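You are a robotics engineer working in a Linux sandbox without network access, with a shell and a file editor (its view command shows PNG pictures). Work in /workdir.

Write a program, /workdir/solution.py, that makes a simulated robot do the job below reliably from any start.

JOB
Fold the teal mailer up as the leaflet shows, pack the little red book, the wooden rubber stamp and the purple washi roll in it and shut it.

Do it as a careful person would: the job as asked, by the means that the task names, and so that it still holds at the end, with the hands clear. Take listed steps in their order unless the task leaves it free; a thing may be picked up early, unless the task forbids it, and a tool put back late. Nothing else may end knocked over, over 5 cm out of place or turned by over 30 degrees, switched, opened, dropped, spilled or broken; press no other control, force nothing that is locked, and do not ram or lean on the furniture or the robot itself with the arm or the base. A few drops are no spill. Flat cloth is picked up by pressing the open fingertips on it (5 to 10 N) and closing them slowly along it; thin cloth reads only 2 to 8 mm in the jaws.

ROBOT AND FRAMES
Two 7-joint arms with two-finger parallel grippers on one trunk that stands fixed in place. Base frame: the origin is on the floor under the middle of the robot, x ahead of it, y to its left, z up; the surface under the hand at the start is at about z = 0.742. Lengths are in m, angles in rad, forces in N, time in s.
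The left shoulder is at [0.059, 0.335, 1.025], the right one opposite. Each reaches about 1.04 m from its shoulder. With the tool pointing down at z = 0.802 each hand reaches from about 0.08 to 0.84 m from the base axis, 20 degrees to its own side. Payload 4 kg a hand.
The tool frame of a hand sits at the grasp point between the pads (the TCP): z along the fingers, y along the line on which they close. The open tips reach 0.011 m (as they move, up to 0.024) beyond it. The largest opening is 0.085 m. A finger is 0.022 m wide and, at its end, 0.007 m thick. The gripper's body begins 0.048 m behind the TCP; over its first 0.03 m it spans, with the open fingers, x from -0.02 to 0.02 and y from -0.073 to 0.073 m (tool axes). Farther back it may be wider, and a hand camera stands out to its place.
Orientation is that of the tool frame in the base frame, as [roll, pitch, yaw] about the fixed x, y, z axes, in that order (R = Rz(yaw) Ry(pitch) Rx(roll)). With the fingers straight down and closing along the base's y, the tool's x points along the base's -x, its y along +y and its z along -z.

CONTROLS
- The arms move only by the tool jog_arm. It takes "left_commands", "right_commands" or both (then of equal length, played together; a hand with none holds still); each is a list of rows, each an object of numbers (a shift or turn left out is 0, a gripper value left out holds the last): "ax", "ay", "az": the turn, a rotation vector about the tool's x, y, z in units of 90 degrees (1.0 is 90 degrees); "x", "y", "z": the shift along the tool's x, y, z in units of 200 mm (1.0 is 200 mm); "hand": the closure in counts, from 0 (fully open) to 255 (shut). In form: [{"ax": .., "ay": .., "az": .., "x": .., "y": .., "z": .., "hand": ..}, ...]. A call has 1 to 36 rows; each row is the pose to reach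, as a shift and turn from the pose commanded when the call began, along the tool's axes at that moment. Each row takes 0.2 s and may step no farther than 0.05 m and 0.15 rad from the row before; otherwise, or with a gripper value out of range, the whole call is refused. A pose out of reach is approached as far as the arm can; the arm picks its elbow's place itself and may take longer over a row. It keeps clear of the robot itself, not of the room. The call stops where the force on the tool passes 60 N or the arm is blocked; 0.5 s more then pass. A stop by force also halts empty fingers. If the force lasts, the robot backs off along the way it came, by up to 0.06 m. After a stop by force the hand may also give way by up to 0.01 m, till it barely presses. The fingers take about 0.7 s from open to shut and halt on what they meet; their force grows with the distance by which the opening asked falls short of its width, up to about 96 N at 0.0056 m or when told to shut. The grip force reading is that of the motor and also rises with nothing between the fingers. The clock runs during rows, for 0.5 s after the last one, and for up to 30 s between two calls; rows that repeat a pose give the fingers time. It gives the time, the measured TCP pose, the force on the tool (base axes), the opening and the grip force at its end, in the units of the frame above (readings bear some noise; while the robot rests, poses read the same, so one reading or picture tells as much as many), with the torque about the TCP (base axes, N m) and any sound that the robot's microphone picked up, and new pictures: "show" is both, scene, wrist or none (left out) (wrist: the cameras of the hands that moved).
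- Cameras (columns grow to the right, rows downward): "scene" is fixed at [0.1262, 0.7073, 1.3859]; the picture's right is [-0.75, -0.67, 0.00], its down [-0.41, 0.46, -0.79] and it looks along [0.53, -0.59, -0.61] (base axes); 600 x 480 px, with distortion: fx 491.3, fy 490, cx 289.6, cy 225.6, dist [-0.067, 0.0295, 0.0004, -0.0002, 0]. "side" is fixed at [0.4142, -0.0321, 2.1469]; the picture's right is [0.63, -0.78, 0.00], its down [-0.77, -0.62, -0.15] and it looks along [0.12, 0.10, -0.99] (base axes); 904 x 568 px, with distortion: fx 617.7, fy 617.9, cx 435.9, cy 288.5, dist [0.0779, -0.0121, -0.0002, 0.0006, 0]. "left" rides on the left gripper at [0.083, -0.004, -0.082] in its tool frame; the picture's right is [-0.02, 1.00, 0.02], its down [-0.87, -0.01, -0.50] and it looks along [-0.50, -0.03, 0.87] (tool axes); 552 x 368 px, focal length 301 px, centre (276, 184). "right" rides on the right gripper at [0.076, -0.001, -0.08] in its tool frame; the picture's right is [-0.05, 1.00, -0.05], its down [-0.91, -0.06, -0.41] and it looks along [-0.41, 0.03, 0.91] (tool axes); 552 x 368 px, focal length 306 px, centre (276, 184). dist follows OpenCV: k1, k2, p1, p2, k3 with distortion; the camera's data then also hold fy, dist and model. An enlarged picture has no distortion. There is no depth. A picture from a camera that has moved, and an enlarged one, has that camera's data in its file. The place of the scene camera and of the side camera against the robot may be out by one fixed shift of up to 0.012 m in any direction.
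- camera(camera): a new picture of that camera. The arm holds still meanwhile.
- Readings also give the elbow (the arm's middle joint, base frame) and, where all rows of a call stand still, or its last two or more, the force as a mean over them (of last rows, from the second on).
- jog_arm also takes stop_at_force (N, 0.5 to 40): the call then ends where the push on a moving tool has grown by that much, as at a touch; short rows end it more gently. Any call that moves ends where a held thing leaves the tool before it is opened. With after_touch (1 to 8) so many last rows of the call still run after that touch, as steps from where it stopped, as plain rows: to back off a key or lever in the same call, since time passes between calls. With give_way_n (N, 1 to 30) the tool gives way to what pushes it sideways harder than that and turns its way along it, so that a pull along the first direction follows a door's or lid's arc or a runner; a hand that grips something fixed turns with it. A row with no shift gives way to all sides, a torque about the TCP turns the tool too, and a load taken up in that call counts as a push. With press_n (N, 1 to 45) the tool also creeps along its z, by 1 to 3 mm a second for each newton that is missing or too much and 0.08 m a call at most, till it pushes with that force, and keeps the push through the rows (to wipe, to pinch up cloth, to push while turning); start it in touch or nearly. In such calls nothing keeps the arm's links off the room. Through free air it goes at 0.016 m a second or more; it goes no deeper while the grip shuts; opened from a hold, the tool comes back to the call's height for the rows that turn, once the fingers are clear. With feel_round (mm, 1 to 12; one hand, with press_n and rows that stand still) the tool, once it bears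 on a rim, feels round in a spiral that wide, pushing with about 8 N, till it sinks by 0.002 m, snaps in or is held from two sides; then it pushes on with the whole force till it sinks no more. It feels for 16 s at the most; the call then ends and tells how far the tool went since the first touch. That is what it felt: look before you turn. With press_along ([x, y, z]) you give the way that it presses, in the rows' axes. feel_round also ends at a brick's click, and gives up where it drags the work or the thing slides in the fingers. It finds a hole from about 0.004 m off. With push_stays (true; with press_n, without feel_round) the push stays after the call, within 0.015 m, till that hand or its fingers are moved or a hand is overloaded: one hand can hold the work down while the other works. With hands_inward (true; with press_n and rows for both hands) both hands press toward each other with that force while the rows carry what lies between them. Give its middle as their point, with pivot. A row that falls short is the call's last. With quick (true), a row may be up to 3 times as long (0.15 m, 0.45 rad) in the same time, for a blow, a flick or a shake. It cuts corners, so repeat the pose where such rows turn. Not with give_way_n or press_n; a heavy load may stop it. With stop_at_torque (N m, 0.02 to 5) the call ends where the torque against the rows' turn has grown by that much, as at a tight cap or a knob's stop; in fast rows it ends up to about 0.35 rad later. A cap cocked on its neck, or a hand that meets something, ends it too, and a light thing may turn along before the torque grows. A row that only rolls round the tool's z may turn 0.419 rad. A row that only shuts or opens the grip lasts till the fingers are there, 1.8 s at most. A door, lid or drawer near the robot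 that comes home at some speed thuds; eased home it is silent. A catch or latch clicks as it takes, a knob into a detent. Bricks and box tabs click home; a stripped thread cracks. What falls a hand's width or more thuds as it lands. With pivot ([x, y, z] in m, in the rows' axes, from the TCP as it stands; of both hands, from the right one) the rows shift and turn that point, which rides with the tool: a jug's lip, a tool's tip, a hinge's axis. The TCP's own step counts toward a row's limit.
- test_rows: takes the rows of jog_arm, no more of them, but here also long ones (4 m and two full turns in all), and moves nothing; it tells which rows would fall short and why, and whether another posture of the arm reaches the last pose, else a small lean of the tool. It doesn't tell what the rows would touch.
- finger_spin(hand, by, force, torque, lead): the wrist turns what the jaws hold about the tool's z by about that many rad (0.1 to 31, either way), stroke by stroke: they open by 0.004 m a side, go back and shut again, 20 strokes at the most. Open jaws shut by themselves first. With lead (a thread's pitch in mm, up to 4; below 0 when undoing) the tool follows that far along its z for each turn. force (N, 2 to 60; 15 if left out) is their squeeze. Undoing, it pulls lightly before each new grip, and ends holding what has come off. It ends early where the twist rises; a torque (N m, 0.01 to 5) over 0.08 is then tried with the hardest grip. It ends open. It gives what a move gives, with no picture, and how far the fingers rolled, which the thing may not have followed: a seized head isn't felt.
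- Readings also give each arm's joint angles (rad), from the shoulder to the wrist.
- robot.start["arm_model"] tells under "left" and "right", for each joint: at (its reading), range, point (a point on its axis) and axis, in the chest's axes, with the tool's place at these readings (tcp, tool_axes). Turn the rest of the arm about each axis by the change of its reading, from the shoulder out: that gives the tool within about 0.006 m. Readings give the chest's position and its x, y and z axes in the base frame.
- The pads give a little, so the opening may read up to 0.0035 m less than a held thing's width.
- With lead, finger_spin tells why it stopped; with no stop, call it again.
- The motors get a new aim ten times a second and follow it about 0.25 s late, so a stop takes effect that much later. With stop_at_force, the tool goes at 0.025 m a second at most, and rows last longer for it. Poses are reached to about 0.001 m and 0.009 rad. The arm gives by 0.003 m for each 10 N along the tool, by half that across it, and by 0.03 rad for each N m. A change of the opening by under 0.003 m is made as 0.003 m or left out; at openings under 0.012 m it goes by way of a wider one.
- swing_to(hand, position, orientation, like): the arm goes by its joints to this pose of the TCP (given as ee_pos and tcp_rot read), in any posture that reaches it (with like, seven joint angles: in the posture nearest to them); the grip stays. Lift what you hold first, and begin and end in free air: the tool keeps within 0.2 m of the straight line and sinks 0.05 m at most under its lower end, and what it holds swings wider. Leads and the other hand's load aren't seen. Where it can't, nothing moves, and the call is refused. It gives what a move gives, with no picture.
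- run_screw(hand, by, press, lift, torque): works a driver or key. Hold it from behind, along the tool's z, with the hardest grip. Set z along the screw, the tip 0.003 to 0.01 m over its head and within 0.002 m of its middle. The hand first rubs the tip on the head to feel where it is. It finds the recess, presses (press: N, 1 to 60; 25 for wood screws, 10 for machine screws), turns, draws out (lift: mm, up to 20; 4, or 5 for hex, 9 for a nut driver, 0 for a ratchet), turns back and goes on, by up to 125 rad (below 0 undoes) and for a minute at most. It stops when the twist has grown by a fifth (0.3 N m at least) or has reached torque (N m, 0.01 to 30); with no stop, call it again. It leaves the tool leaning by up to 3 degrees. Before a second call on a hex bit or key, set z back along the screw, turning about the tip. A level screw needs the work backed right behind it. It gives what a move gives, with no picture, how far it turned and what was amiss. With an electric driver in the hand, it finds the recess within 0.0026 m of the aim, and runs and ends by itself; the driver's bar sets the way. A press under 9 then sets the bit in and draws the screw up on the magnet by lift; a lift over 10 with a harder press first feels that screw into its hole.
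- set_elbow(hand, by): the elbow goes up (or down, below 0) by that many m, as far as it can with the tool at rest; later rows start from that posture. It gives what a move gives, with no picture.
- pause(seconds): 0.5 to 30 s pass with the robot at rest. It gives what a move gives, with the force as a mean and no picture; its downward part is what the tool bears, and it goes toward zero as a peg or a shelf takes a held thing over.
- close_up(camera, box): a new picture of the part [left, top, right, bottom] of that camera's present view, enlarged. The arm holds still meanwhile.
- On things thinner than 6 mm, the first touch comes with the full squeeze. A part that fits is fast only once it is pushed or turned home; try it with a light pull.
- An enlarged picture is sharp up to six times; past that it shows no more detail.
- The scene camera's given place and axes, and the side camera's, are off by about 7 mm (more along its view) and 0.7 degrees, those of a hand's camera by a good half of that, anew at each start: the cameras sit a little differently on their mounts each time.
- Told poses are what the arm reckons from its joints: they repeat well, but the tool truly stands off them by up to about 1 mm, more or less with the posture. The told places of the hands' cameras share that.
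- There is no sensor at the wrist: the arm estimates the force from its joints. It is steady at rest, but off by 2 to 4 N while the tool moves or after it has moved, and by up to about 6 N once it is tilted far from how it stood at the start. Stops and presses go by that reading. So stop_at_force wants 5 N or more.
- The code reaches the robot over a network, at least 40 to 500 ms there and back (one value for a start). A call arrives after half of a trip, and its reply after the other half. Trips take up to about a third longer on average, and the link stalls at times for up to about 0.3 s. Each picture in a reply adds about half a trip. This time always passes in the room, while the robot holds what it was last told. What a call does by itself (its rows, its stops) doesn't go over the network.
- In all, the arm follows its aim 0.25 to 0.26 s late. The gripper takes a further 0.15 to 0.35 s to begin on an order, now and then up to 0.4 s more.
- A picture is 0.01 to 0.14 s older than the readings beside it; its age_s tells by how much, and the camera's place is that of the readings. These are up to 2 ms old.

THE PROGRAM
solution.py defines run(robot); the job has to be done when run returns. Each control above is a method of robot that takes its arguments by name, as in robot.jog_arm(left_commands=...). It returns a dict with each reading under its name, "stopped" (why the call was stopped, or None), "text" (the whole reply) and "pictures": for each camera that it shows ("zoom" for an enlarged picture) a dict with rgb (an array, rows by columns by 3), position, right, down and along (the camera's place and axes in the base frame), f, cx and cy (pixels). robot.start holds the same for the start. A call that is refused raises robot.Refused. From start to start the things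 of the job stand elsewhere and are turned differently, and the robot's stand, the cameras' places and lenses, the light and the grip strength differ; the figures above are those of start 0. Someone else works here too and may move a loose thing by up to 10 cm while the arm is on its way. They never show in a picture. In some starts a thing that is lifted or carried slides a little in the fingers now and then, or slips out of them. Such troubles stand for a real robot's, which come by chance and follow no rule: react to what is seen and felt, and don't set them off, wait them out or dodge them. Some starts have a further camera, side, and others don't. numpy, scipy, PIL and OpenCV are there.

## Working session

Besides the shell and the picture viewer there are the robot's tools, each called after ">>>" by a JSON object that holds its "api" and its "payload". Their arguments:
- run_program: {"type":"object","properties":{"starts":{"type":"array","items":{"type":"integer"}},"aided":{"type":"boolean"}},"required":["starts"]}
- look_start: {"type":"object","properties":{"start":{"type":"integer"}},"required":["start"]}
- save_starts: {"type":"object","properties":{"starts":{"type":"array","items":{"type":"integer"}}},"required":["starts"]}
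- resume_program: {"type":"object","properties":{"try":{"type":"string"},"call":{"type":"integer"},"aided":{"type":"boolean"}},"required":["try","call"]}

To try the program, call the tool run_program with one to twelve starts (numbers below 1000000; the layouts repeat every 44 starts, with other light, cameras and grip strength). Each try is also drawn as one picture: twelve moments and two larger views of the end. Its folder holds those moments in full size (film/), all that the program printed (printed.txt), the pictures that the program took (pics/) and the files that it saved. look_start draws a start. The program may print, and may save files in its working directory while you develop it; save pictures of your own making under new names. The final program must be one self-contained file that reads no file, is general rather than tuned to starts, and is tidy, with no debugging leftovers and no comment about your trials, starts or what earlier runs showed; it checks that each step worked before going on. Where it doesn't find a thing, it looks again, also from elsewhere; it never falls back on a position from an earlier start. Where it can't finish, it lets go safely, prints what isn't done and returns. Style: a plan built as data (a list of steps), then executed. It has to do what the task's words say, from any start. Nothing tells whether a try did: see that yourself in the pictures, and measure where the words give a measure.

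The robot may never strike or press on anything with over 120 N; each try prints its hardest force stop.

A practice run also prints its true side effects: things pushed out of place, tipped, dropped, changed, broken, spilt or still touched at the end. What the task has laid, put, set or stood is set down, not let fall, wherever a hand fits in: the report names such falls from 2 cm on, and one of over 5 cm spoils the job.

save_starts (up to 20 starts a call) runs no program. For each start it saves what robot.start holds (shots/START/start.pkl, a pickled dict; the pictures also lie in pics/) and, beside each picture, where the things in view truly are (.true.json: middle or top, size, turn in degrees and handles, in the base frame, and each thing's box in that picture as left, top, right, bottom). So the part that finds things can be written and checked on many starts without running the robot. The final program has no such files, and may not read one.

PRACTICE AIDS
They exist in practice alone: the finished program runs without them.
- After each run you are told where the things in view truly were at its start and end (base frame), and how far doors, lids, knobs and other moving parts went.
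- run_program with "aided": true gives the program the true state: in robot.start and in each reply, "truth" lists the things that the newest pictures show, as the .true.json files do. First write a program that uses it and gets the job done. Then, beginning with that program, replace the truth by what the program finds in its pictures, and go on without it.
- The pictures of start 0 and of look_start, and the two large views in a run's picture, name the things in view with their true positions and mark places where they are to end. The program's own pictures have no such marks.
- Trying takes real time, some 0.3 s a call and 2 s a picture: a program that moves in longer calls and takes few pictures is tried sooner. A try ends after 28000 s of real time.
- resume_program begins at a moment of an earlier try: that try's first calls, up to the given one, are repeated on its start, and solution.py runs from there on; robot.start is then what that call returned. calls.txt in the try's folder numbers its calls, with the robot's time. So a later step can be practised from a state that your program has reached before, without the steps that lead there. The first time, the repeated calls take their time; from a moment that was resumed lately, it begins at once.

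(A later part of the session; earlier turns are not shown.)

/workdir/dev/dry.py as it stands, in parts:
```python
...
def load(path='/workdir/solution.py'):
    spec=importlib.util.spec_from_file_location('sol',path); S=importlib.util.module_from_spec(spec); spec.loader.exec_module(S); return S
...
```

```bash
cd /workdir && cat src/d_fold.py && cat src/z_plan.py && cat dev/harness.py
```

```text
# ---------------------------------------------------------------- ways of handling card

def travel(job, height=130, **goals):
    """Up, across and down to a pose, with one hand or both."""
    paths = {}
    for hand, goal in goals.items():
        now = job.hands.asked(hand)
        paths[hand] = [pose._replace(tcp=pose.tcp + Z * max(0, height - tips_of(pose)[2])) for pose in (now, goal)] + [goal]
    job.hands.go_together(paths)


def travel_round(job, **goals):
    """Up, out to the hand's own side where it has room to turn, and in and down to a pose."""
    paths = {}
    for hand, goal in goals.items():
        raised = [pose._replace(tcp=pose.tcp + Z * max(0, 100 - tips_of(pose)[2])) for pose in (job.hands.asked(hand), goal)]
        aside = [pose._replace(tcp=pose.tcp + SIDE[hand] * Y * max(0, 230 - SIDE[hand] * (pose.tcp - 60 * pose.rotation[:, 2])[1])) for pose in raised]
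        paths[hand] = [raised[0], *aside, raised[1], goal]
    job.hands.go_together(paths)


def over(spot, rotation, width, height):
    """The pose with the lowest edge of the fingertips at this height over a spot."""
    lowest = HALF_FINGER * abs(rotation[2, 0]) + (width / 2 + TIP) * abs(rotation[2, 1])
    return tips_at((*spot, height + lowest), rotation, width)


def hold_down(job, hand, force=25):
    """Press the fingertips, which stand a little over the card, down on it."""
    hands = job.hands
    pose = hands.asked(hand)
    hands.go(hand, over(tips_of(pose)[:2], pose.rotation, pose.width, CARD - 0.4 * force), step=5)
    for _ in range(3):
        missing = force - hands.force(hand)[2]
        if missing < 4:
            return
        hands.go(hand, hands.shifted(hand, -Z * min(10, 0.6 * missing)), step=5)


def let_go(job, hand, height=15):
    hands = job.hands
    sunk = hands.tips(hand)[2] - tips_of(hands.asked(hand))[2]
    hands.go(hand, hands.shifted(hand, Z * (sunk + height)), step=12)


def pad_at(point, toward, rotation, width):
    """The pose that puts the end of the pad which faces this way at the point."""
    across = rotation[:, 1] * np.sign(rotation[:, 1] @ toward)
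    return tips_at(point + across * width / 2, rotation, width)


class Edge(namedtuple("Edge", "panel spot inward rotation width")):
    """Where a pad takes a flat panel by a cut edge, and how the hand stands for it."""

    def pad(self, point):
        return pad_at(point, self.inward, self.rotation, self.width)

    def beside(self, gap, height):
        return self.pad(np.append(self.spot, height) - self.inward * gap)


def lift_by_edge(job, hand, edge, push, angle):
    """Press a pad against a cut edge, raise the panel by it and let it sink back as far as it will."""
    hands, inward = job.hands, edge.inward
    hands.go(hand, edge.beside(6, -0.8), edge.beside(3, -0.8), step=5)
    free, depth = hands.force(hand), -3.0
    for _ in range(8):
        missing = push - (free - hands.force(hand)) @ inward
        if missing < 1:
            break
        depth += np.clip(0.9 * missing, 2, 7)
        hands.go(hand, edge.beside(-depth, -0.8), step=3)
    given = depth + (hands.tips(hand) - tips_of(hands.asked(hand))) @ inward
    crease = job.mailer.crease(edge.panel, edge.spot)
    crease = crease._replace(point=crease.point + inward * given)
    contact = np.append(edge.spot, -0.5) + inward * depth
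    way = [(0, a) for a in spread(1, angle, 3)] + [(5, angle - 7), (15, angle - 17), (30, angle - 27)]
    hands.go(hand, *[edge.pad(crease.carry(contact - inward * away, a)) for away, a in way], step=15)
    job.expect(edge.panel, angle - 5)


def against(crease, angle, radius, rotation):
    """The pose in which the shut fingertips bear on a panel's back."""
    ahead = crease.ahead(angle)
    stand_out = max(finger_stands_out(rotation, s * rotation[:, 1], ahead) for s in (1, -1))
    return tips_at(crease.back_face(angle, radius) - ahead * stand_out, rotation)


def behind_edge(crease, angle, radius, overlap):
    """Where a pad's end is that overlaps a rising panel's edge, and bears on its back once it is past upright."""
    if angle < 90:
        return crease.back_face(angle, radius) - overlap * Z
    return crease.back_face(angle, radius - overlap)


def crease_down(job, hand, pose_at, angle, last):
    """Press a wall over, slowly as the card yields, and keep it there till its crease has set."""
    hands = job.hands
    for _ in range(16):
        if np.linalg.norm(hands.force(hand)) < 32:
            angle = min(angle + 5, last)
        hands.go(hand, pose_at(angle), step=1.5, rest=2)
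        if angle == last:
            break
    hands.go(hand, pose_at(angle), rest=25)


def on_front_wall(hand, width):
    """Where a hand stands astride the front wall."""
    return tips_at((-59.7, 42 * SIDE[hand], 45), stance(90 * SIDE[hand], (-1, 25 * SIDE[hand])), width)


def hold_front_wall(job, hand):
    """Take the mailer by its front wall, from the other hand if that holds it."""
    hands, other = job.hands, OTHER[hand]
    astride = on_front_wall(hand, 44)
    travel_round(job, **{hand: astride if job.holder else astride._replace(tcp=astride.tcp - 8 * X)})
    hands.go(hand, *[on_front_wall(hand, width) for width in spread(40, 0.7, 5)], rest=4)
    if job.holder:
        hands.go(other, hands.shifted(other, width=30), rest=4)
    hands.go(hand, hands.shifted(hand, -4 * Z))
    job.holder = hand
    job.look()


# ---------------------------------------------------------------- the folds

FACING = 20
USUAL_JOINTS = (-0.3, 0.5, -0.8, 1.5, 0.4, 1.4, 2.5)


def stand_ready(job):
    """Bring an arm that starts in an odd posture to the usual one."""
    hands = job.hands
    for hand in SIDE:
        if np.abs(np.subtract(hands.reading[hand + "_joint angles"], USUAL_JOINTS)).max() > 1.4:
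            hands.swing(hand, hands.asked(hand)._replace(rotation=stance(0)), USUAL_JOINTS[:6] + (-0.5,))


def square_up(job):
    """Push the flat blank by two corners till it faces the robot, within easy reach and clear of the tray."""
    hands, mailer = job.hands, job.mailer
    x, y, z = mailer.origin
    goal = np.array([max(425, min(x - 22, job.tray[0] - 75)), max(np.clip(y, 230, 270), job.tray[1] + 355), z])
    for _ in range(3):
        start, yaw = mailer.origin.copy(), mailer.yaw
        if abs(FACING - yaw) < 3 and np.all(np.abs(goal - start) < (12, 20, 99)):
            return
        stages = [Mailer(start + (goal - start) * part, yaw + (FACING - yaw) * part) for part in spread(0, 1, 0.1)]
        ready, paths = {}, {}
        for hand, s in SIDE.items():
            inward = X * np.sign(stages[5].from_base(stages[6].to_base((0, 158 * s, 0)))[0])
            rotation = stance(0, 20 * inward[:2])
            pushing = over((-72 * inward[0], 159 * s), rotation, 0, 0.3)
            ready[hand] = pushing._replace(tcp=pushing.tcp + (-6 * inward[0], 5 * s, 14.7))
            path = [ready[hand]._replace(tcp=ready[hand].tcp - 14.7 * Z)]
            path += [Pose(mailer.from_base(stage.to_base(pushing.tcp)), turn(Z, stage.yaw - yaw) @ rotation, 0) for stage in stages]
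            paths[hand] = path + [path[-1]._replace(tcp=path[-1].tcp + 5 * (s * Y - inward) + up * Z) for up in (0, 50)]
        travel(job, 60, **ready)
        hands.go_together(paths, step=12)
        job.look()
    raise Failed("the blank would not turn")


def raise_front(job):
    hands, mailer = job.hands, job.mailer
    edge = Edge("front", (-132, -30), X, stance(-90, (-7, 0)), 45)
    travel(job, 60, left=over((38, 12), stance(90, (0, 32)), 0, 10), right=edge.beside(8, 15))
    hold_down(job, "left", 30)
    job.look("front")
    lift_by_edge(job, "right", edge, 9, 65)
    job.look("front")
    crease, start = mailer.crease("front", edge.spot), mailer.bend["front"]

    def push(angle, away=0):
        part = np.interp(angle, (40, 100), (0, 1))
        tip = behind_edge(crease, angle, 70, 12) - X * away - Y * 12 * part
        return pad_at(tip, X, stance(-90, (-7, -17 * part)), edge.width)

    hands.go("right", push(start, 14), push(start, 3), *[push(a) for a in spread(start, 150, 6)], step=20)
    crease_down(job, "right", push, 150, 175)
    job.look("front")
    hands.go("right", *[push(a) for a in spread(165, 65, 10)])
    job.expect("front", 163)
    job.look("front")


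def raise_back(job):
    hands, mailer = job.hands, job.mailer
    inward = np.array([-cos(19), -sin(19), 0])
    edge = Edge("back", (234.5, 103), inward, stance(109, -7 * inward[:2]), 45)
    let_go(job, "left")
    travel(job, 100, right=over((-15, 5), stance(180, (-10, -15)), 0, 10), left=edge.beside(8, 15))
    hold_down(job, "right")
    job.look("back")
    lift_by_edge(job, "left", edge, 6, 50)
    job.look("back")
    crease, start = mailer.crease("back", edge.spot), mailer.bend["back"] + 0.6 * mailer.bend["lid"]

    def push(angle, away=0, up=0):
        part = np.interp(angle, (25, 70), (0, 1))
        tip = behind_edge(crease, angle, 172, 14) + (away, 0, up)
        return pad_at(tip, inward, stance(109 - 19 * part, (7, 2 + 23 * part)), edge.width)

    hands.go("left", push(start, 16), push(start, 4), *[push(a) for a in spread(start, 98, 4)], step=20, rest=12)
    job.look("back")
    hands.go("left", *[push(a) for a in spread(90, 56, 8)], push(56, 25, 30))
    job.expect("back", 88)
    job.look("back")


def overfold_back(job):
    hands, mailer = job.hands, job.mailer
    crease, start = mailer.crease("back", (0, 10)), mailer.bend["back"] + 0.7 * mailer.bend["lid"]

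    def leaning(angle):
        return stance(90, (np.interp(angle, (40, 100, 130, 160), (-5, 20, 20, 0)), 10))

    def by_flap(angle, away=(0, 0, 0)):
        return tips_at(behind_edge(crease, angle, 251, 18) + BACKING * X + away, leaning(angle))

    def on_back(angle, radius):
        return against(crease, angle, radius, leaning(angle))

    let_go(job, "right")
    travel(job, 100, right=over((0, -172), stance(-90, (0, -30)), 70, 10), left=by_flap(start, (30, 110, -50)))
    hold_down(job, "right")
    job.look("back")
    hands.go("left", by_flap(start, (30, 0, 0)), *[by_flap(a) for a in spread(start, 90, 6)],
             *[on_back(a, 233) for a in spread(96, 126, 6)], on_back(128, 140), on_back(128, 60))
    crease_down(job, "left", lambda angle: on_back(angle, 60), 135, 180)
    job.look("back")
    hands.go("left", *[on_back(a, 60) for a in spread(165, 125, 10)], on_back(120, 140), *[on_back(a, 233) for a in spread(116, 68, 8)])
    job.expect("back", 163)
    mailer.bend["lid"] = -10
    let_go(job, "right")
    job.look("back")


def at_ear(hand, wall, angle, radius=44):
    """The pose in which the side of the shut fingers bears on an ear, low down."""
    s, outward = SIDE[hand], PANELS[wall].out
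    crease = Crease(59 * outward + 95 * s * Y + 27 * Z, s * Y, -outward)
    lean = np.interp(angle, (0, 120), (-12, -10) if wall == "back" else (14, 5))
    return against(crease, angle, radius, stance(12 * s, (lean, 54 * s)))


def fold_ear(job, hand, wall):
    """Sweep an ear round till it lies against its wall, so that it springs back to square."""
    hands, name = job.hands, f"{hand} {wall} ear"
    way = [(0, 85), (-38, 80), (-62, 56), *[(a, np.interp(a, (60, 120), (44, 40))) for a in spread(-48, 176, 8)]]
    hands.go(hand, *[at_ear(hand, wall, *place) for place in way], step=20, rest=18)
    job.look(name)
    way = [*[(a, 40) for a in spread(166, 76, 10)], (30, 90)]
    hands.go(hand, *[at_ear(hand, wall, *place) for place in way])
    job.expect(name, 163)
    job.look(name)


def fold_ears(job, hand):
    travel_round(job, **{hand: at_ear(hand, "back", 15, 100)})
    job.look()
    fold_ear(job, hand, "back")
    fold_ear(job, hand, "front")


def square_back_wall(job):
    """Folding its ears leaves the back wall leaning out: push it upright again."""
    crease, rotation = job.mailer.crease("back", (0, 70)), stance(12, (42, 25))
    behind = against(crease, 60, 60, rotation)
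    beside = behind._replace(tcp=behind.tcp + 120 * Y)
    job.hands.go("left", at_ear("left", "back", 15, 100), beside, behind, *[against(crease, a, 60, rotation) for a in spread(70, 88.5, 4)], rest=2)
    job.hands.go("left", behind, beside)
    job.mailer.bend["back"] = 88
    job.look("back")


def raise_side(job, hand):
    hands, mailer, s = job.hands, job.mailer, SIDE[hand]
    edge = Edge(hand + " outer", (0, 249.5 * s), -s * Y, stance(0, (0, 7 * s)), 45)
    travel_round(job, **{hand: edge.beside(8, 15)})
    job.look(edge.panel)
    lift_by_edge(job, hand, edge, 5, 50)
    job.look(edge.panel)
    crease = mailer.crease(edge.panel, edge.spot)
    start = mailer.bend[edge.panel] + (mailer.bend[hand + " top"] + mailer.bend[hand + " inner"]) / 2

    def push(angle, away=0, up=0):
        part = np.interp(angle, (30, 70), (0, 1))
        tip = behind_edge(crease, angle, 148, 14) + (0, away * s, up)
        return pad_at(tip, edge.inward, stance(0, (0, (7 + 13 * part) * s)), edge.width)

    hands.go(hand, push(start, 16), push(start, 4), *[push(a) for a in spread(start, 92, 4)], step=20, rest=12)
    job.look(edge.panel)
    hands.go(hand, *[push(a) for a in spread(86, 56, 8)], push(56, 20, 30))
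    job.expect(edge.panel, 90)
    job.look(edge.panel)


def roll_side(job, hand):
    """Bend the inner wall over with one finger, and pinch it to the outer wall so that its tabs go home."""
    hands, mailer, s = job.hands, job.mailer, SIDE[hand]
    outer, start = mailer.crease(hand + " outer", (-8, 0)), mailer.bend[hand + " outer"]

    def push(angle, away=0, up=0):
        tip = behind_edge(outer, angle, 148, 16) + (0, (TIP + away) * s, up)
        return pad_at(tip, s * Y, stance(0, (0, 20 * s)), 75)

    def roll(angle, squeeze=0):
        inner = Crease(np.array([-8, s * np.interp(angle, (0, 120), (98.2, 91.6)), np.interp(angle, (60, 150), (79, 74.6))]), Z, -s * Y)
        lean = np.interp(angle, (90, 160), (20, 0))
        rotation = stance(0, (np.interp(angle, (0, 80), (0, -15)), lean * s))
        ahead = inner.ahead(angle)
        tip = inner.back_face(angle, 52) - ahead * finger_stands_out(rotation, s * rotation[:, 1], ahead)
        width = (100 - s * tip[1]) / cos(lean) - squeeze if angle > 80 else 75
        return pad_at(tip + s * Y * squeeze / 2, s * Y, rotation, width)

    hands.go(hand, push(start, 25, 45), rest=2)
    hands.go(hand, push(start, 25), *[push(a) for a in spread(start, 90, 6)], *[roll(a) for a in spread(10, 90, 8)], step=20)
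    job.look(hand + " inner")
    hands.go(hand, *[roll(a) for a in spread(90, 150, 3)])
    job.look(hand + " inner")
    hands.go(hand, *[roll(a) for a in spread(150, 177, 3)], roll(180, 2.5), rest=6)
    job.look(hand + " inner")
    hands.go(hand, hands.shifted(hand, width=35), rest=4)
    hands.go(hand, hands.shifted(hand, 80 * Z))
    mailer.bend.update({f"{hand} {part}": 90 for part in ("outer", "top", "inner", "front ear", "back ear")})
    job.look(hand + " inner")

# ---------------------------------------------------------------- the plan

class Job:
    def __init__(self, robot):
        self.robot = robot
        self.mailer = Mailer()
        self.hands = Hands(robot, self.mailer)
        self.holder = None

    def expect(self, name, furthest):
        self.mailer.bend[name] = 0.6 * (furthest - 15)


def survey(job):
    job.look()
    job.tray = np.mean([job.robot.T[n]["centre"] for n in ("little red book", "wooden rubber stamp", "purple washi roll") if n in job.robot.T], axis=0) * 1000
    stand_ready(job)


Step = namedtuple("Step", "what action arguments", defaults=[()])

PLAN = [
    Step("find the blank", survey),
    Step("turn the blank to face the robot", square_up),
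    Step("raise the front wall", raise_front),
    Step("raise the back wall", raise_back),
    Step("raise the back wall", overfold_back),
    Step("take hold of the front wall", hold_front_wall, ["left"]),
    Step("fold the right ears in", fold_ears, ["right"]),
    Step("change hands", hold_front_wall, ["right"]),
    Step("fold the left ears in", fold_ears, ["left"]),
    Step("set the back wall upright", square_back_wall),
    Step("raise the left outer wall", raise_side, ["left"]),
    Step("roll the left inner wall in", roll_side, ["left"]),
    Step("change hands", hold_front_wall, ["left"]),
    Step("raise the right outer wall", raise_side, ["right"]),
    Step("roll the right inner wall in", roll_side, ["right"]),
]

# ================= dev harness
import pickle, base64, inspect, traceback, time
np.set_printoptions(precision=1, suppress=True, linewidth=200)
LOG = None
def log(*a):
    if LOG: print(*a, file=LOG, flush=True)
    else: print(*a)
def short(n): return ''.join(w[0] for w in n.split()) if ' ' in n else n
TRUE = {'front':'front wall','back':'back wall','lid':'lid','flap':'tuck flap'}
for s_ in SIDE:
    TRUE.update({s_+' front ear':s_+' front ear',s_+' back ear':s_+' back ear',s_+' outer':s_+' outer wall',s_+' top':s_+' wall top',s_+' inner':s_+' inner wall',s_+' wing':s_+' lid wing'})
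def fmt(v,p=1): return '('+' '.join(f'{x:.{p}f}' for x in v)+')'
class Spy:
    def __init__(s, robot, calls=0):
        s.robot=robot; s.calls=calls; s.start=robot.start; s.Refused=robot.Refused; s.job=None; s.T={}; s.note(robot.start)
    def note(s,r):
        for t in r.get('truth') or []: s.T[t['name'].replace('teal mailer ','')]=t
    def __getattr__(s,name):
        def call(**kw):
            r=getattr(s.robot,name)(**kw); s.calls+=1
            if name not in ('camera','close_up'): s.T={}
            s.note(r)
            if 'left_ee_pos' in r and s.job:
                H=s.job.hands; old=H.reading; H.reading=r; out=[]
                who=[f for f in inspect.stack(0)[1:6] if f.function not in ('go','go_together','call','send','swing')][0]
                for h in SIDE:
                    if h+'_commands' in kw or kw.get('hand')==h:
                        e=''
                        if h+'_commands' in kw:
                            c=kw[h+'_commands'][-1]; a=H.aim[h]; p=a.tcp+a.rotation@np.array([c['x'],c['y'],c['z']])*200
                            e=' e'+fmt((H.read_pose(h).tcp-p)@s.job.mailer.axes)
                        out.append(f"{h[0].upper()}{fmt(H.tips(h))}{e} F{fmt(H.force(h),0)} w{H.width(h):.1f}")
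                    elif np.linalg.norm(H.force(h))>7: out.append(f"{h[0]}F{fmt(H.force(h),0)}")
                H.reading=old
                log(f"{s.calls} {r['clock']:.0f}s {who.function}",*out)
                for l in r['text'].split('\n'):
                    if not l.startswith(('clock','left_','right_','chest')) and 'joints allow' not in l: log('   !',l[:200].split('; the commanded')[0])
            return r
        return call
def true_pose(T,m):
    ref={'back wall':(59,0),'front wall':(-59,0),'left outer wall':(0,98.2),'right outer wall':(0,-98.2)}
    pairs=[(v,np.array(T[n]['pivot'][:2])*1000) for n,v in ref.items() if n in T]
    if 'teal mailer' not in T: return None
    c=np.array(T['teal mailer']['centre'][:2])*1000; y=T['teal mailer']['yaw']+90; pairs.append(((0,0),c))
    def res(p): return np.r_[np.concatenate([p[:2]+turn(Z,p[2])[:2,:2]@v-w for v,w in pairs]),wrap(p[2]-y)]
    return least_squares(res,[*c,wrap(y)]).x
def pixel(pic,P):
    d=np.asarray(P,float)/1000-np.array(pic['position']); z=d@np.array(pic['along'])
    return np.array([pic['cx']+pic['f']*(d@np.array(pic['right']))/z,pic['cy']+pic['f']*(d@np.array(pic['down']))/z]),z
def snap(job,cam='scene',at=(20,0,70),half=190):
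    pic=job.fixed[cam]; (u,v),d=pixel(pic,job.mailer.to_base(at)); r=half/1000*pic['f']/d; H,W=pic['shape']
    job.robot.close_up(camera=cam,box=[int(max(0,u-r*W/H)),int(max(0,v-r)),int(min(W,u+r*W/H)),int(min(H,v+r))])
class TruthJob(Job):
    def look(job,*names,at=(20,0,70),half=190):
        R=job.robot; m=job.mailer; first=not m.origin.any()
        if not first:
            snap(job,at=at,half=half)
            for h in SIDE: R.camera(camera=h)
        T=R.T; p=true_pose(T,m)
        if first: m.origin[2]=(sum(T['teal mailer']['foot_top_z'])+T['teal mailer']['centre'][2])/3*1000-1.5
        d=m.from_base([*p[:2],0])[:2]; dy=p[2]-m.yaw; m.origin[:2]=p[:2]; m.yaw=p[2]
        for n,t in TRUE.items():
            if t in T: m.bend[n]=T[t]['now']
        log(f"{R.calls}   LOOK moved{fmt([*d,dy])} z{T['teal mailer']['centre'][2]*1000-m.origin[2]-1.5:.0f} tilt {T['teal mailer']['tilt']}",' '.join(f"{short(n)}={m.bend[n]:.0f}{'' if t in T else '?'}" for n,t in TRUE.items() if abs(m.bend[n])>1.5))
        pickle.dump(dict(T=T,origin=m.origin,yaw=m.yaw,bend=m.bend,names=names,poses={h:tuple(job.hands.read_pose(h)) for h in SIDE}),open(f'look_{R.calls:03d}.pkl','wb'))
class DryJob(Job):
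    def look(job,*a,**k): pass
DRY_SKIP=('survey','square_up')
def dump_state(job):
    H=job.hands
    return dict(calls=job.robot.calls,mailer=job.mailer.__dict__,aim={h:tuple(p) for h,p in H.aim.items()},reading={k:v for k,v in H.reading.items() if k not in('pictures','truth')},
        extra={k:v for k,v in job.__dict__.items() if k not in ('robot','mailer','hands','eyes')})
def run(robot):
    global LOG
    LOG=open('log.txt','w'); st=pickle.loads(base64.b64decode(DEV_STATE)) if DEV_STATE else None
    spy=Spy(robot,st['calls'] if st else 0)
    if st: spy.start={**st['reading'],'pictures':{}}
    job=TruthJob(spy); spy.job=job
    if st:
        job.mailer.__dict__.update(st['mailer']); job.hands.aim={h:Pose(*p) for h,p in st['aim'].items()}; job.__dict__.update(st['extra'])
    else: job.fixed={c:{**{k:v for k,v in p.items() if k!='rgb'},'shape':p['rgb'].shape[:2]} for c,p in robot.start['pictures'].items()}
    try:
        for i in range(DEV_FIRST,len(PLAN)+1):
            pickle.dump(dump_state(job),open(f'state_{i:02d}.pkl','wb'))
            if i>DEV_LAST or i==len(PLAN): break
            log(f'== {i} {PLAN[i].what}'); PLAN[i].action(job,*PLAN[i].arguments)
    except Exception: log(traceback.format_exc()[-900:]); print('EXC')
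```

```bash
cd /workdir && cat dev/dry.py dev/d4 dev/b2 dev/l dev/last dev/find.py; cat /tmp/f1.py 2>/dev/null | head -40
```

```text
"""offline reach / clearance check: python3 dev/dry.py [x y yaw] ; uses solution.py's make_job/PLAN"""
import sys, pickle, numpy as np, importlib.util
from scipy.spatial.transform import Rotation as Rot
np.set_printoptions(precision=2,suppress=True,linewidth=170)
def load(path='/workdir/solution.py'):
    spec=importlib.util.spec_from_file_location('sol',path); S=importlib.util.module_from_spec(spec); spec.loader.exec_module(S); return S
S=load()
def rod(a,t):
    K=np.array([[0,-a[2],a[1]],[a[2],0,-a[0]],[-a[1],a[0],0]]); return np.eye(3)+np.sin(t)*K+(1-np.cos(t))*K@K
class Arm:
    def __init__(s,m,chest):
        s.at=np.array(m['at']); s.lim=np.array(m['range']); s.P=(np.array(m['point'])+chest)*1000; s.A=np.array(m['axis']); s.A/=np.linalg.norm(s.A,axis=1)[:,None]
        s.t=(np.array(m['tcp'])+chest)*1000; s.R=np.array(m['tool_axes']).T; s.q=s.at.copy()
    def fk(s,q):
        R=np.eye(3); t=np.zeros(3); P=[];A=[]
        for i in range(7):
            P.append(R@s.P[i]+t); A.append(R@s.A[i]); Q=rod(s.A[i],q[i]-s.at[i]); t=t+R@(s.P[i]-Q@s.P[i]); R=R@Q
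        return R@s.t+t,R@s.R,np.array(P),np.array(A)
    def ik(s,p,R,sd):
        q=s.q
        for it in range(14):
            t,Q,P,A=s.fk(q); e=np.r_[(p-t)/300,Rot.from_matrix(R@Q.T).as_rotvec()]
            J=np.r_[np.cross(A,t-P).T/300,A.T]
            Ji=J.T@np.linalg.inv(J@J.T+2e-3*np.eye(6))
            g=np.zeros(7)
            if it<8:
                g[:3]=np.cross(A[:3],P[3]-P[:3])@np.array([0,0.3*sd,1])/400*0.05
                g+=0.3*(np.clip(s.lim[:,0]+0.2-q,0,9)-np.clip(q-s.lim[:,1]+0.2,0,9))*[1,1,1,0,1,1,1]
            d=Ji@e+(np.eye(7)-Ji@J)@g; q=np.clip(q+d*min(1,0.15/max(abs(d).max(),1e-9)),s.lim[:,0],s.lim[:,1]); q[3]=max(q[3],0.2)
        s.q=q; t,Q,s.pts,A=s.fk(q)
        return np.linalg.norm(p-t),np.minimum(q-s.lim[:,0],s.lim[:,1]-q)
def parts(w):
    w=max(w,0); e=S.tip_reach(w); h=w/2; out={}
    def box(n,x,y,z): out[n]=(np.array([np.mean(x),np.mean(y),np.mean(z)]),np.eye(3),np.abs([np.ptp(x),np.ptp(y),np.ptp(z)])/2)
    def bar(n,a,b,hx,ht):
        a=np.array([0,*a]);b=np.array([0,*b]); d=(b-a)/np.linalg.norm(b-a); out[n]=((a+b)/2,np.column_stack([[1,0,0],np.cross(d,[1,0,0]),d]),np.array([hx,ht,np.linalg.norm(b-a)/2+3]))
    for s in (1,-1):
        box(f'pad{s}',(-11,11),(s*h,s*(h+7)),(e-37.5,e)); box(f'backing{s}',(-7,7),(s*(h+7),s*(h+12)),(e-40,e-9))
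        box(f'knuckle{s}',(-14,14),(s*(h+3),s*(h+31)),(e-50,e-38))
        f=w/85; bar(f'link{s}',(s*(h+26),e-43),(s*(55+13*np.sin(f*1.7)),-58-25*f),15,6); bar(f'inner{s}',(s*(h+8),e-44),(s*12.7,-76),19,5)
    box('palm',(-15,15),(-30,30),(-90,-50)); box('block',(-52,-30),(-16,16),(-118,-77)); box('camera',(66,100),(-16,16),(-108,-72)); box('module',(38,86),(-45,45),(-156,-128))
    return out
G=np.array([[a,b,c] for a in (-1,-.5,0,.5,1) for b in (-1,-.5,0,.5,1) for c in (-1,-.66,-.33,0,.33,.66,1) if max(abs(a),abs(b),abs(c))==1])
def cloud(p,R,w):
    out={n:(c+(G*hs)@Q.T)@R.T+p for n,(c,Q,hs) in parts(w).items()}
    a=np.linspace(0,6.28,20); out['body']=np.array([[40*np.cos(t),40*np.sin(t),z] for t in a for z in np.arange(-95,-350,-15)])@R.T+p
    return out
def sdf(pts,p,R,w):
    q=(pts-p)@R; best=(1e9,'')
    for n,(c,Q,hs) in parts(w).items():
        d=np.abs((q-c)@Q)-hs; v=(np.linalg.norm(np.maximum(d,0),axis=1)+np.minimum(d.max(1),0)).min(); best=min(best,(v,n))
    d=np.c_[np.hypot(q[:,0],q[:,1])-41,np.abs(q[:,2]+225)-130]; v=(np.linalg.norm(np.maximum(d,0),axis=1)+np.minimum(d.max(1),0)).min()
    return min(best,(v,'body'))
import cv2
PP={}
for n,pn in S.PANELS.items():
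    o=pn.outline; g=np.array([[a,b] for a in np.arange(o[:,0].min(),o[:,0].max(),5) for b in np.arange(o[:,1].min(),o[:,1].max(),5) if cv2.pointPolygonTest(o.astype(np.float32),(a,b),False)>=0])
    e=np.vstack([np.linspace(a,b,int(np.linalg.norm(a-b)/4)+2) for a,b in zip(o,np.roll(o,1,0))]); g=np.vstack([g,e]); PP[n]=np.c_[g,np.full(len(g),1.5)]
class Fake:
    class Refused(Exception): pass
    def __init__(s,start=0):
        s.start=pickle.load(open(f'/workdir/shots/{start}/start.pkl','rb')); s.t=0; s.job=None
        s.arm={h:Arm(s.start['arm_model'][h],np.array(s.start['chest position'])) for h in S.SIDE}
        s.pose={h:[np.array(s.start[h+'_ee_pos'])*1000,Rot.from_euler('xyz',s.start[h+'_tcp_rot']).as_matrix(),85] for h in S.SIDE}
        s.cmd={h:list(v) for h,v in s.pose.items()}; s.anchor={h:None for h in S.SIDE}
    def place(s,h,p,R,w):
        s.cmd[h]=[p,R,w]; z0=s.job.mailer.origin[2]; low=p[2]+R[2,2]*S.tip_reach(w)-11*abs(R[2,0])-(w/2+7)*abs(R[2,1])-z0; q=p.copy()
        if low<-3: q[2]+=3-low
        elif low<-1.15:
            q[2]-=low
            if s.anchor[h] is None: s.anchor[h]=p.copy()
            d=(p-s.anchor[h])*[1,1,0]; n=np.linalg.norm(d)
            if n>6: q-=d/n*(n-6)*0.8
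        else: s.anchor[h]=None
        s.pose[h]=[q,R,w]
    def reply(s):
        r={'stopped':None,'text':'','clock':round(s.t,1),'pictures':{}}
        for h,(p,R,w) in s.pose.items():
            r.update({h+'_ee_pos':p/1000,h+'_tcp_rot':Rot.from_matrix(R).as_euler('xyz'),h+'_gripper_width':w/1000,h+'_gripper_force':0,h+'_wrist_force':(p-s.cmd[h][0])*[1.7,1.7,1.3],h+'_wrist_torque':[0,0,0],h+'_joint angles':s.arm[h].q})
        return r
    def pause(s,seconds): s.t+=seconds; return s.reply()
    def jog_arm(s,left_commands=None,right_commands=None,**kw):
        C={h:c for h,c in (('left',left_commands),('right',right_commands)) if c}; base={h:list(s.cmd[h]) for h in C}; M=s.job.mailer
        hh=(1e9,''); tab=(1e9,''); lim=(9,''); short=0; hit={}; pl=M.placements(); pts={n:M.to_base(PP[n]@pl[n][0].T+pl[n][1]) for n in PP}; N=len(next(iter(C.values()))); j6=9; aa=999
        for i in range(N):
            for h,c in C.items():
                r=c[i]; p0,R0,_=base[h]; p=p0+R0@np.array([r['x'],r['y'],r['z']])*200; R=R0@Rot.from_rotvec(np.array([r['ax'],r['ay'],r['az']])*np.pi/2).as_matrix()
                assert np.linalg.norm(p-s.cmd[h][0])<50.01 and Rot.from_matrix(R.T@s.cmd[h][1]).magnitude()<0.1501
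                s.place(h,p,R,85*(1-r['hand']/255))
                e,m=s.arm[h].ik(p,R,S.SIDE[h]); short=max(short,e); lim=min(lim,(round(float(m.min()),2),f'{h[0]}j{m.argmin()+1}')); j6=min(j6,abs(s.arm[h].q[5]))
            sk={}
            for h,a in s.arm.items():
                t,Q,P,_=a.fk(a.q); sk[h]=(np.vstack([np.linspace(P[1],P[3],12),np.linspace(P[3],P[5],16)]),np.linspace(P[5],t-Q[:,2]*150,8))
            aa=min(aa,*(np.linalg.norm(sk[h][0][:,None]-np.vstack(sk[S.OTHER[h]])[None],axis=2).min()-110 for h in sk))
            for h in C:
                cl=cloud(*s.pose[h])
                for n,c in cl.items():
                    if not n.startswith(('pad','back')): tab=min(tab,(round(c[:,2].min()-M.origin[2]),n))
                allp=np.vstack(list(cl.values())); v,n2=sdf(allp,*s.pose[S.OTHER[h]])
                if v<hh[0]: hh=(round(v),min((sdf(c,*s.pose[S.OTHER[h]])[0],n) for n,c in cl.items())[1]+'/'+n2 if v<30 else '')
                for n,c in pts.items():
                    v,n2=sdf(c,*s.pose[h])
                    if v<6 and (n not in hit or v<hit[n][0]): hit[n]=(round(v-1.5),n2,i)
        s.t+=N*0.2+0.9
        msg=f"  t={s.t:5.1f} {'+'.join(h[0] for h in C)} n={N:2d}"
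        if hh[0]<30: msg+=f' HANDS {hh}'
        if aa<40: msg+=f' HANDS-ARMS {aa:.0f}'
        if tab[0]<15: msg+=f' TABLE {tab}'
        if lim[0]<0.2 or short>1: msg+=f' LIMIT {lim} short {short:.0f}'
        if j6<0.15: msg+=f' j6={j6:.2f}'
        if hit: msg+=' '+' '.join(f'{n}:{v[0]}({v[1]}@{v[2]})' for n,v in hit.items())
        if len(msg)>20: print(msg)
        return s.reply()
if __name__=='__main__':
    a=[float(v) for v in sys.argv[1:]]; x,y,yaw=(a+[480,200,0][len(a):])[:3]; first,last=(int(a[3]),int(a[4])) if len(a)>3 else (0,99)
    f=Fake(); job=S.DryJob(f); f.job=job; job.mailer.origin=np.array([x,y,742.]); job.mailer.yaw=yaw
    import io,contextlib
    for i,st in enumerate(S.PLAN):
        if i>last: break
        if st.action.__name__ in S.DRY_SKIP: continue
        with contextlib.redirect_stdout(io.StringIO() if i<first else sys.stdout):
            print(i,st.what); st.action(job,*st.arguments)
    print('time',f.t)
#!/bin/bash
cd /workdir; for p in "415 222 22" "420 300 18" "512 225 22" "475 300 22"; do (python3 dev/dry.py $p $@ 2>&1 | grep -E "LIMIT|HANDS|TABLE|j6=|Error" | sed -E 's/ [a-z ]+:-?[0-9]+\([^)]*\)//g' > "/tmp/d_$p.txt") & done; wait; for p in "415 222 22" "420 300 18" "512 225 22" "475 300 22"; do echo "-- $p"; cat "/tmp/d_$p.txt"; done
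#!/usr/bin/env python3
# dev/b2 [last] | dev/b2 RUN first [last]
import sys,glob,base64,pickle,py_compile,os
os.chdir('/workdir'); a=sys.argv[1:]; state=''; first=0; last=99
if len(a)==1: last=int(a[0])
if len(a)>=2:
    r=a[0].split(':'); d=glob.glob(f'runs/{int(r[0]):03d}_start'+(r[1] if len(r)>1 else '*'))[0]; first=int(a[1]); last=int(a[2]) if len(a)>2 else 99
    raw=open(glob.glob(f'{d}/**/state_{first:02d}.pkl',recursive=True)[0],'rb').read(); state=base64.b64encode(raw).decode()
    print('resume',os.path.basename(d),'call',pickle.loads(raw)['calls'])
s='\n'.join(open(f).read().rstrip('\n')+'\n' for f in sorted(glob.glob('src/*.py')))
open('solution.py','w').write(s+f'\nDEV_STATE={state!r}\nDEV_FIRST={first}\nDEV_LAST={last}\n'+open('dev/harness.py').read()); py_compile.compile('solution.py',doraise=True)
#!/bin/bash
# dev/l [start|all] [run]: log of the newest (or numbered) run; all = brief for every start
cd /workdir/runs; r=${2:+$(printf %03d $2)}; r=${r:-$(ls | tail -1 | cut -c1-3)}
if [ "$1" = all ]; then for d in ${r}_*; do echo "# $d"; grep -E "LOOK|!|Failed|Error|NOTE" $d/log.txt | sed 's/   LOOK moved//; s/ z-\?0 tilt 0//' | cut -c1-170; done
else for d in ${r}_start${1:-*}; do echo "# $d"; sed 's/ z-\?0 tilt 0//' $d/log.txt | cut -c1-190; done; fi
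#!/bin/bash
# [S=start] dev/last N [cols w suffix] : montage of the last N pictures of the newest run
cd /workdir; d=runs/$(ls runs | grep "start${S:-[0-9]*}\$" | tail -1); dev/mont.py ${2:-3} ${3:-520} $(ls $d/pics/*${4}.png | tail -n $1)
"""quick stance scoring: kin(hand,pose) -> margins over extreme origins; clear(pose,bend,skip) -> clearance"""
import sys; sys.path.insert(0,'/workdir/dev')
from dry import *
ORIG=[(410,220),(410,295),(510,220),(470,300)]
_f=Fake(); _a=_f.arm['left']; L1=np.linalg.norm(_a.P[3]-_a.P[1]); L2=np.linalg.norm(_a.P[5]-_a.P[3]); WR=np.linalg.norm(_a.t-_a.P[5])
def arm(hand,pose,o,yaw=20):
    s=S.SIDE[hand]; A=S.turn(S.Z,yaw); R=A@pose.rotation; p=A@pose.tcp+[*o,742]; sh=np.array([59,335*s,1025.]); w=p-R[:,2]*WR; d=np.linalg.norm(w-sh); n=(w-sh)/d
    a=(L1**2-L2**2+d*d)/(2*d); h=np.sqrt(max(L1**2-a*a,0)); u=np.array([0,0.3*s,1]); u=u-n*(u@n); u/=np.linalg.norm(u); e=sh+a*n+h*u; f=(w-e)/np.linalg.norm(w-e)
    j6=np.arccos(f@R[:,2]); i=-f@R; j7=np.arctan2(i[1],-i[0])
    return d,j6,j7,(sh,e,w,p,R)
def kin(hand,poses,yaw=20,orig=None):
    """reach margin mm, near margin mm, j6 min, j6 max, j7 max"""
    v=np.array([[arm(hand,p,o,yaw)[:3] for p in poses] for o in orig or ORIG]); j7=np.abs(np.unwrap(v[...,2],axis=1)).max()
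    return round(732-v[...,0].max()),round(v[...,0].min()-262),round(v[...,1].min(),2),round(v[...,1].max(),2),round(j7,2)
def kin_ok(k): return k[0]>=0 and k[1]>=0 and k[2]>0.2 and k[3]<2.0 and k[4]<2.85
def points(bend):
    m=S.Mailer(); m.bend.update(bend); pl=m.placements(); return {n:(PP[n]@pl[n][0].T+pl[n][1]) for n in PP}
def clear(pose,pts,touch=()):
    """least clearance of the hand to the panels (pads may touch those named) and to the table"""
    P=parts(pose.width); best=(1e9,'')
    for name,c in pts.items():
        q=(c-pose.tcp)@pose.rotation; q=q[(q[:,2]<50)&(abs(q[:,1])<105)&(q[:,0]>-80)&(q[:,0]<125)]
        if not len(q): continue
        for n,(c0,Q,hs) in P.items():
            if name in touch and n.startswith(('pad','back')): continue
            d=np.abs((q-c0)@Q)-hs; v=(np.linalg.norm(np.maximum(d,0),axis=1)+np.minimum(d.max(1),0)).min()-1.5; best=min(best,(round(v),n+'/'+name))
        d=np.c_[np.hypot(q[:,0],q[:,1])-41,np.abs(q[:,2]+225)-130]; v=(np.linalg.norm(np.maximum(d,0),axis=1)+np.minimum(d.max(1),0)).min()-1.5; best=min(best,(round(v),'body/'+name))
    for n,(c0,Q,hs) in P.items():
        if not n.startswith(('pad','back')): best=min(best,(round((pose.tcp+pose.rotation@c0)[2]-np.abs((pose.rotation@Q)[2])@hs),n+'/table'))
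    return best
def apart(a,b): return round(sdf(np.vstack(list(cloud(*a).values()))[::2],*b)[0])
import sys; sys.path.insert(0,'/workdir/dev')
from find import *
import itertools
X,Y,Z=np.eye(3)
wall=sys.argv[1]; out=S.PANELS[wall].out; name=f'left {wall} ear'
hold=S.over((0,-35),S.stance(180,(-15,0)),40,3)
for angs in ((-35,0,45),(90,130,162)):
    pts={a:points({'front':88 if wall=='back' or a<100 else 82,'back':88 if wall=='front' or a<100 else 80,'left front ear':-41,'left back ear':-30 if wall=='back' else 90,name:a}) for a in angs}
    pts={a:{n:c for n,c in p.items() if not n.startswith('right')} for a,p in pts.items()}
    res=[]
    for cam,lx,ly in itertools.product(range(-30,136,15),range(-40,31,10),range(0,61,10)):
        if np.hypot(lx,ly)>62: continue
        P={h:[S.against(S.Crease(59*out+95*s*Y+22*Z,s*Y,-out),a,42,S.stance(cam*s,(lx,ly*s))) for a in angs] for h,s in S.SIDE.items()}
        k=[kin(h,P[h]) for h in P]
        if not all(map(kin_ok,k)): continue
        c=min(clear(p,pts[a],(name,wall,'floor','left outer')) for a,p in zip(angs,P['left']))
        if c[0]>-8: res.append((c,apart(P['left'][-1],hold),cam,lx,ly,k))
    print(angs)
    for r in sorted(res,key=lambda r:-min(r[0][0],r[1]/2))[:9]: print(' ',str(r).replace('np.float64',''))
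```

```bash
cd /workdir && dev/l 16 025 | tail -50; dev/d4 5 14
```

```text
# 021_start16
== 0 find the blank
0   LOOK moved(496.4 224.2 -5.1) 
== 1 turn the blank to face the robot
1 6s travel L(77.6 164.5 18.6) e(-0.3 0.6 -0.2) F(-1 -1 -0) w0.0 R(-78.5 -162.9 18.9) e(-0.5 1.1 0.1) F(0 1 0) w0.0
2 11s square_up L(-19.8 177.6 54.8) e(-0.8 -0.1 0.7) F(-0 -1 1) w0.0 R(-25.2 -181.0 54.3) e(-0.4 0.4 0.2) F(-1 -1 -2) w0.0
5   LOOK moved(-19.7 -6.9 24.2) 
== 2 raise the front wall
6 17s travel L(37.3 10.3 15.4) e(-0.6 0.2 -0.4) F(-0 0 -0) w0.0 R(-97.5 -25.3 17.9) e(0.1 0.7 -0.1) F(-0 -0 0) w85.1
7 19s hold_down L(37.7 10.7 7.6) e(-0.3 0.8 10.8) F(-5 4 24) w0.0
8 20s hold_down L(37.8 10.7 7.7) e(-0.3 0.8 14.4) F(-7 5 30) w0.0
11   LOOK moved(0.2 0.0 0.1) 
12 23s take_edge lF(-6 5 30) R(-93.6 -25.9 3.6) e(-1.0 0.1 1.4) F(-2 0 3) w85.1
13 25s take_edge lF(-6 5 30) R(-88.9 -25.4 3.2) e(-3.2 0.7 1.0) F(-6 -1 4) w85.1
14 26s take_edge lF(-2 4 30) R(-86.0 -25.7 3.1) e(-4.8 0.4 0.7) F(-9 -2 4) w85.5
15 28s take_edge lF(-1 3 30) R(-85.9 -25.7 3.0) e(-6.7 0.4 0.6) F(-11 -3 4) w85.5
16 35s lift_by_edge lF(-2 3 30) R(-89.6 -25.3 62.4) e(0.3 0.8 0.3) F(1 -0 -0) w85.1
19   LOOK moved(3.9 -0.3 0.5) front=26
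20 43s raise_front lF(-1 3 30) R(-1.8 -48.8 11.7) e(0.8 1.2 0.3) F(-1 -1 -1) w0.0
23   LOOK moved(0.0 0.0 0.0) front=20
24 48s raise_front lF(-1 3 29) R(-98.7 -49.3 46.4) e(-0.4 0.7 0.3) F(2 -0 1) w0.0
27   LOOK moved(0.0 0.0 0.0) front=20
== 3 raise the back wall
28 52s let_go L(33.7 10.4 22.9) e(-0.2 0.4 0.1) F(-1 -0 -2) w0.0
29 56s travel L(201.6 -90.7 17.6) e(-0.3 1.0 -0.2) F(0 0 1) w84.7 R(5.3 -24.5 12.9) e(0.2 0.6 0.0) F(1 -1 -1) w20.5
30 58s hold_down R(6.4 -24.0 5.5) e(1.2 0.9 9.6) F(-2 -2 11) w20.5
31 59s hold_down R(7.4 -23.7 5.3) e(2.2 1.3 17.6) F(-6 -4 21) w20.9
34   LOOK moved(0.7 1.4 0.2) front=20
35 64s take_edge L(197.4 -89.4 2.8) e(0.1 0.6 0.6) F(0 0 4) w85.1 rF(-6 -4 22)
36 65s take_edge L(194.2 -88.2 2.5) e(2.8 -0.2 0.3) F(6 -2 2) w85.1 rF(-6 -4 22)
37 70s lift_by_edge L(114.5 -87.7 150.8) e(-52.6 10.1 10.5) F(5 -1 2) w85.1 rF(-6 -4 21)
   ! left hand out of reach, approached as far as the arm can: row 21 (row 21: the arm would meet the other arm; short by 0.01 m and 0.0 rad)
t}'); PLAN[i].action(job,*PLAN[i].arguments)
                                   ~~~~~~~~~~~~~~^^^^^^^^^^^^^^^^^^^^^^^^
  File "solution.py", line 409, in raise_back
    lift_by_edge(job, "left", "back", edge, inward, 7, 70)
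    ~~~~~~~~~~~~^^^^^^^^^^^^^^^^^^^^^^^^^^^^^^^^^^^^^^^^^^
  File "solution.py", line 379, in lift_by_edge
    hands.go(hand, *[pad_at(crease.carry(contact - inward * away, a), inward, rotation) for away, a in way], step=15)
    ~~~~~~~~^^^^^^^^^^^^^^^^^^^^^^^^^^^^^^^^^^^^^^^^^^^^^^^^^^^^^^^^^^^^^^^^^^^^^^^^^^^^^^^^^^^^^^^^^^^^^^^^^^^^^^^^^
  File "solution.py", line 226, in go
    return self.go_together({hand: poses}, **options)
           ~~~~~~~~~~~~~~~~^^^^^^^^^^^^^^^^^^^^^^^^^^
  File "solution.py", line 242, in go_together
    raise Failed("a move fell short: " + str(self.reading["stopped"] or "out of reach"))
<run_path>.Failed: a move fell short: out of reach

-- 415 222 22
  t=141.8 l n=20 LIMIT (0.0, 'lj4') short 14 j6=0.04
  t=145.3 l n=13 LIMIT (0.0, 'lj4') short 0 j6=0.00
  t=146.4 l n= 1 LIMIT (0.0, 'lj4') short 1 j6=0.03
  t=193.8 l n= 5 LIMIT (0.0, 'lj4') short 1 j6=0.03
  t=199.8 l n=20 LIMIT (0.03, 'lj4') short 0 j6=0.13
  t=207.9 l n=36 LIMIT (0.16, 'lj4') short 0
  t=215.9 l n=12 LIMIT (0.16, 'lj4') short 0
  t=224.0 l n=36 LIMIT (0.15, 'lj4') short 0
  t=229.3 l n=22 LIMIT (0.16, 'lj4') short 0
  t=232.6 l n=12 LIMIT (0.18, 'lj4') short 0
  t=243.1 l n=13 LIMIT (0.18, 'lj4') short 0
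  t=245.0 l n= 5 LIMIT (0.17, 'lj4') short 0
  t=246.3 l n= 2 LIMIT (0.17, 'lj4') short 0
  t=247.4 l n= 1 LIMIT (0.17, 'lj4') short 0
  t=253.3 l n=25 LIMIT (0.17, 'lj4') short 0
  t=261.2 l n=35 LIMIT (0.19, 'lj4') short 0
  t=270.9 l n=24 LIMIT (0.0, 'lj4') short 30 j6=0.03
  t=276.0 l n=21 LIMIT (0.0, 'lj4') short 30 j6=0.12
  t=280.3 l n=17 LIMIT (0.01, 'lj4') short 0 j6=0.07
  t=282.2 l n= 5 LIMIT (0.01, 'lj4') short 0 j6=0.15
  t=283.5 l n= 2 LIMIT (0.03, 'lj4') short 0
  t=289.0 l n=23 LIMIT (0.0, 'lj4') short 20
  t=292.5 l n=13 LIMIT (0.0, 'lj4') short 17
  t=295.5 l n= 1 LIMIT (0.0, 'lj4') short 13
-- 420 300 18
  t=141.8 l n=20 LIMIT (0.1, 'lj4') short 0
  t=145.3 l n=13 LIMIT (0.13, 'lj4') short 0
  t=146.4 l n= 1 LIMIT (0.13, 'lj4') short 0
  t=193.8 l n= 5 LIMIT (0.13, 'lj4') short 0
  t=199.8 l n=20 LIMIT (0.15, 'lj4') short 0
  t=237.9 l n=22 LIMIT (0.15, 'lj6') short 0
  t=239.6 l n= 4 LIMIT (0.16, 'lj6') short 0
  t=243.1 l n=13 LIMIT (0.07, 'lj6') short 0
  t=270.9 l n=24 LIMIT (0.08, 'lj4') short 0 j6=0.06
  t=276.0 l n=21 LIMIT (0.03, 'lj4') short 0 j6=0.01
  t=280.3 l n=17 LIMIT (0.03, 'lj4') short 0 j6=0.10
  t=282.2 l n= 5 LIMIT (0.03, 'lj4') short 0 j6=0.13
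  t=283.5 l n= 2 LIMIT (0.05, 'lj4') short 0 j6=0.12
  t=289.0 l n=23 LIMIT (0.09, 'lj4') short 0
  t=292.5 l n=13 LIMIT (0.11, 'lj4') short 0
  t=295.5 l n= 1 LIMIT (0.11, 'lj4') short 0
-- 512 225 22
  t=237.9 l n=22 LIMIT (0.09, 'lj6') short 0
  t=239.6 l n= 4 LIMIT (0.11, 'lj6') short 0
  t=243.1 l n=13 LIMIT (0.03, 'lj6') short 0
  t=270.9 l n=24 j6=0.03
  t=276.0 l n=21 j6=0.03
  t=280.3 l n=17 j6=0.13
  t=282.2 l n= 5 j6=0.13
-- 475 300 22
  t=237.9 l n=22 LIMIT (0.03, 'lj6') short 0
  t=239.6 l n= 4 LIMIT (0.04, 'lj6') short 0
  t=243.1 l n=13 LIMIT (0.0, 'lj6') short 13
  t=270.9 l n=24 LIMIT (0.19, 'lj4') short 0 j6=0.07
  t=276.0 l n=21 LIMIT (0.17, 'lj4') short 0 j6=0.02
  t=280.3 l n=17 LIMIT (0.17, 'lj4') short 0 j6=0.02
  t=282.2 l n= 5 LIMIT (0.17, 'lj4') short 0 j6=0.02
```

```bash
cd /workdir && ls shots/0 shots/0/pics && python3 - <<'E'
import json,glob
for f in glob.glob('shots/0/pics/*scene*.true.json')+glob.glob('shots/0/pics/*side*.true.json'):
    T=json.load(open(f)); T=T if isinstance(T,list) else T.get('things',T)
    for t in T:
        if not t['name'].startswith('teal mailer '): print(json.dumps(t)[:330])
    print()
E
```

```text
shots/0:
pics
start.pkl

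shots/0/pics:
000_left.json
000_left.png
000_left.true.json
000_right.json
000_right.png
000_right.true.json
000_scene.json
000_scene.png
000_scene.true.json
000_side.json
000_side.png
000_side.true.json
{"name": "teal mailer", "centre": [0.489, 0.172, 0.743], "size": [0.196, 0.118, 0.003], "yaw": -82.0, "tilt": 0, "foot_top_z": [0.742, 0.745], "box": [283, 246, 393, 335]}
{"name": "little red book", "centre": [0.691, -0.164, 0.755], "size": [0.074, 0.054, 0.015], "yaw": -112.0, "tilt": 0, "foot_top_z": [0.747, 0.763], "box": [341, 161, 378, 183]}
{"name": "wooden rubber stamp", "centre": [0.609, -0.157, 0.756], "size": [0.048, 0.042, 0.017], "yaw": -76.0, "tilt": 0, "foot_top_z": [0.747, 0.764], "box": [374, 176, 398, 195]}
{"name": "purple washi roll", "centre": [0.526, -0.159, 0.755], "size": [0.052, 0.052, 0.015], "yaw": 110.0, "tilt": 0, "foot_top_z": [0.747, 0.762], "box": [405, 189, 429, 207]}

{"name": "teal mailer", "centre": [0.489, 0.172, 0.743], "size": [0.196, 0.118, 0.003], "yaw": -82.0, "tilt": 0, "foot_top_z": [0.742, 0.745], "box": [338, 273, 439, 347]}
{"name": "little red book", "centre": [0.691, -0.164, 0.755], "size": [0.074, 0.054, 0.015], "yaw": -112.0, "tilt": 0, "foot_top_z": [0.747, 0.763], "box": [542, 304, 581, 345]}
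{"name": "wooden rubber stamp", "centre": [0.609, -0.157, 0.756], "size": [0.048, 0.042, 0.017], "yaw": -76.0, "tilt": 0, "foot_top_z": [0.747, 0.764], "box": [523, 338, 551, 365]}
{"name": "purple washi roll", "centre": [0.526, -0.159, 0.755], "size": [0.052, 0.052, 0.015], "yaw": 110.0, "tilt": 0, "foot_top_z": [0.747, 0.762], "box": [503, 369, 527, 393]}
```

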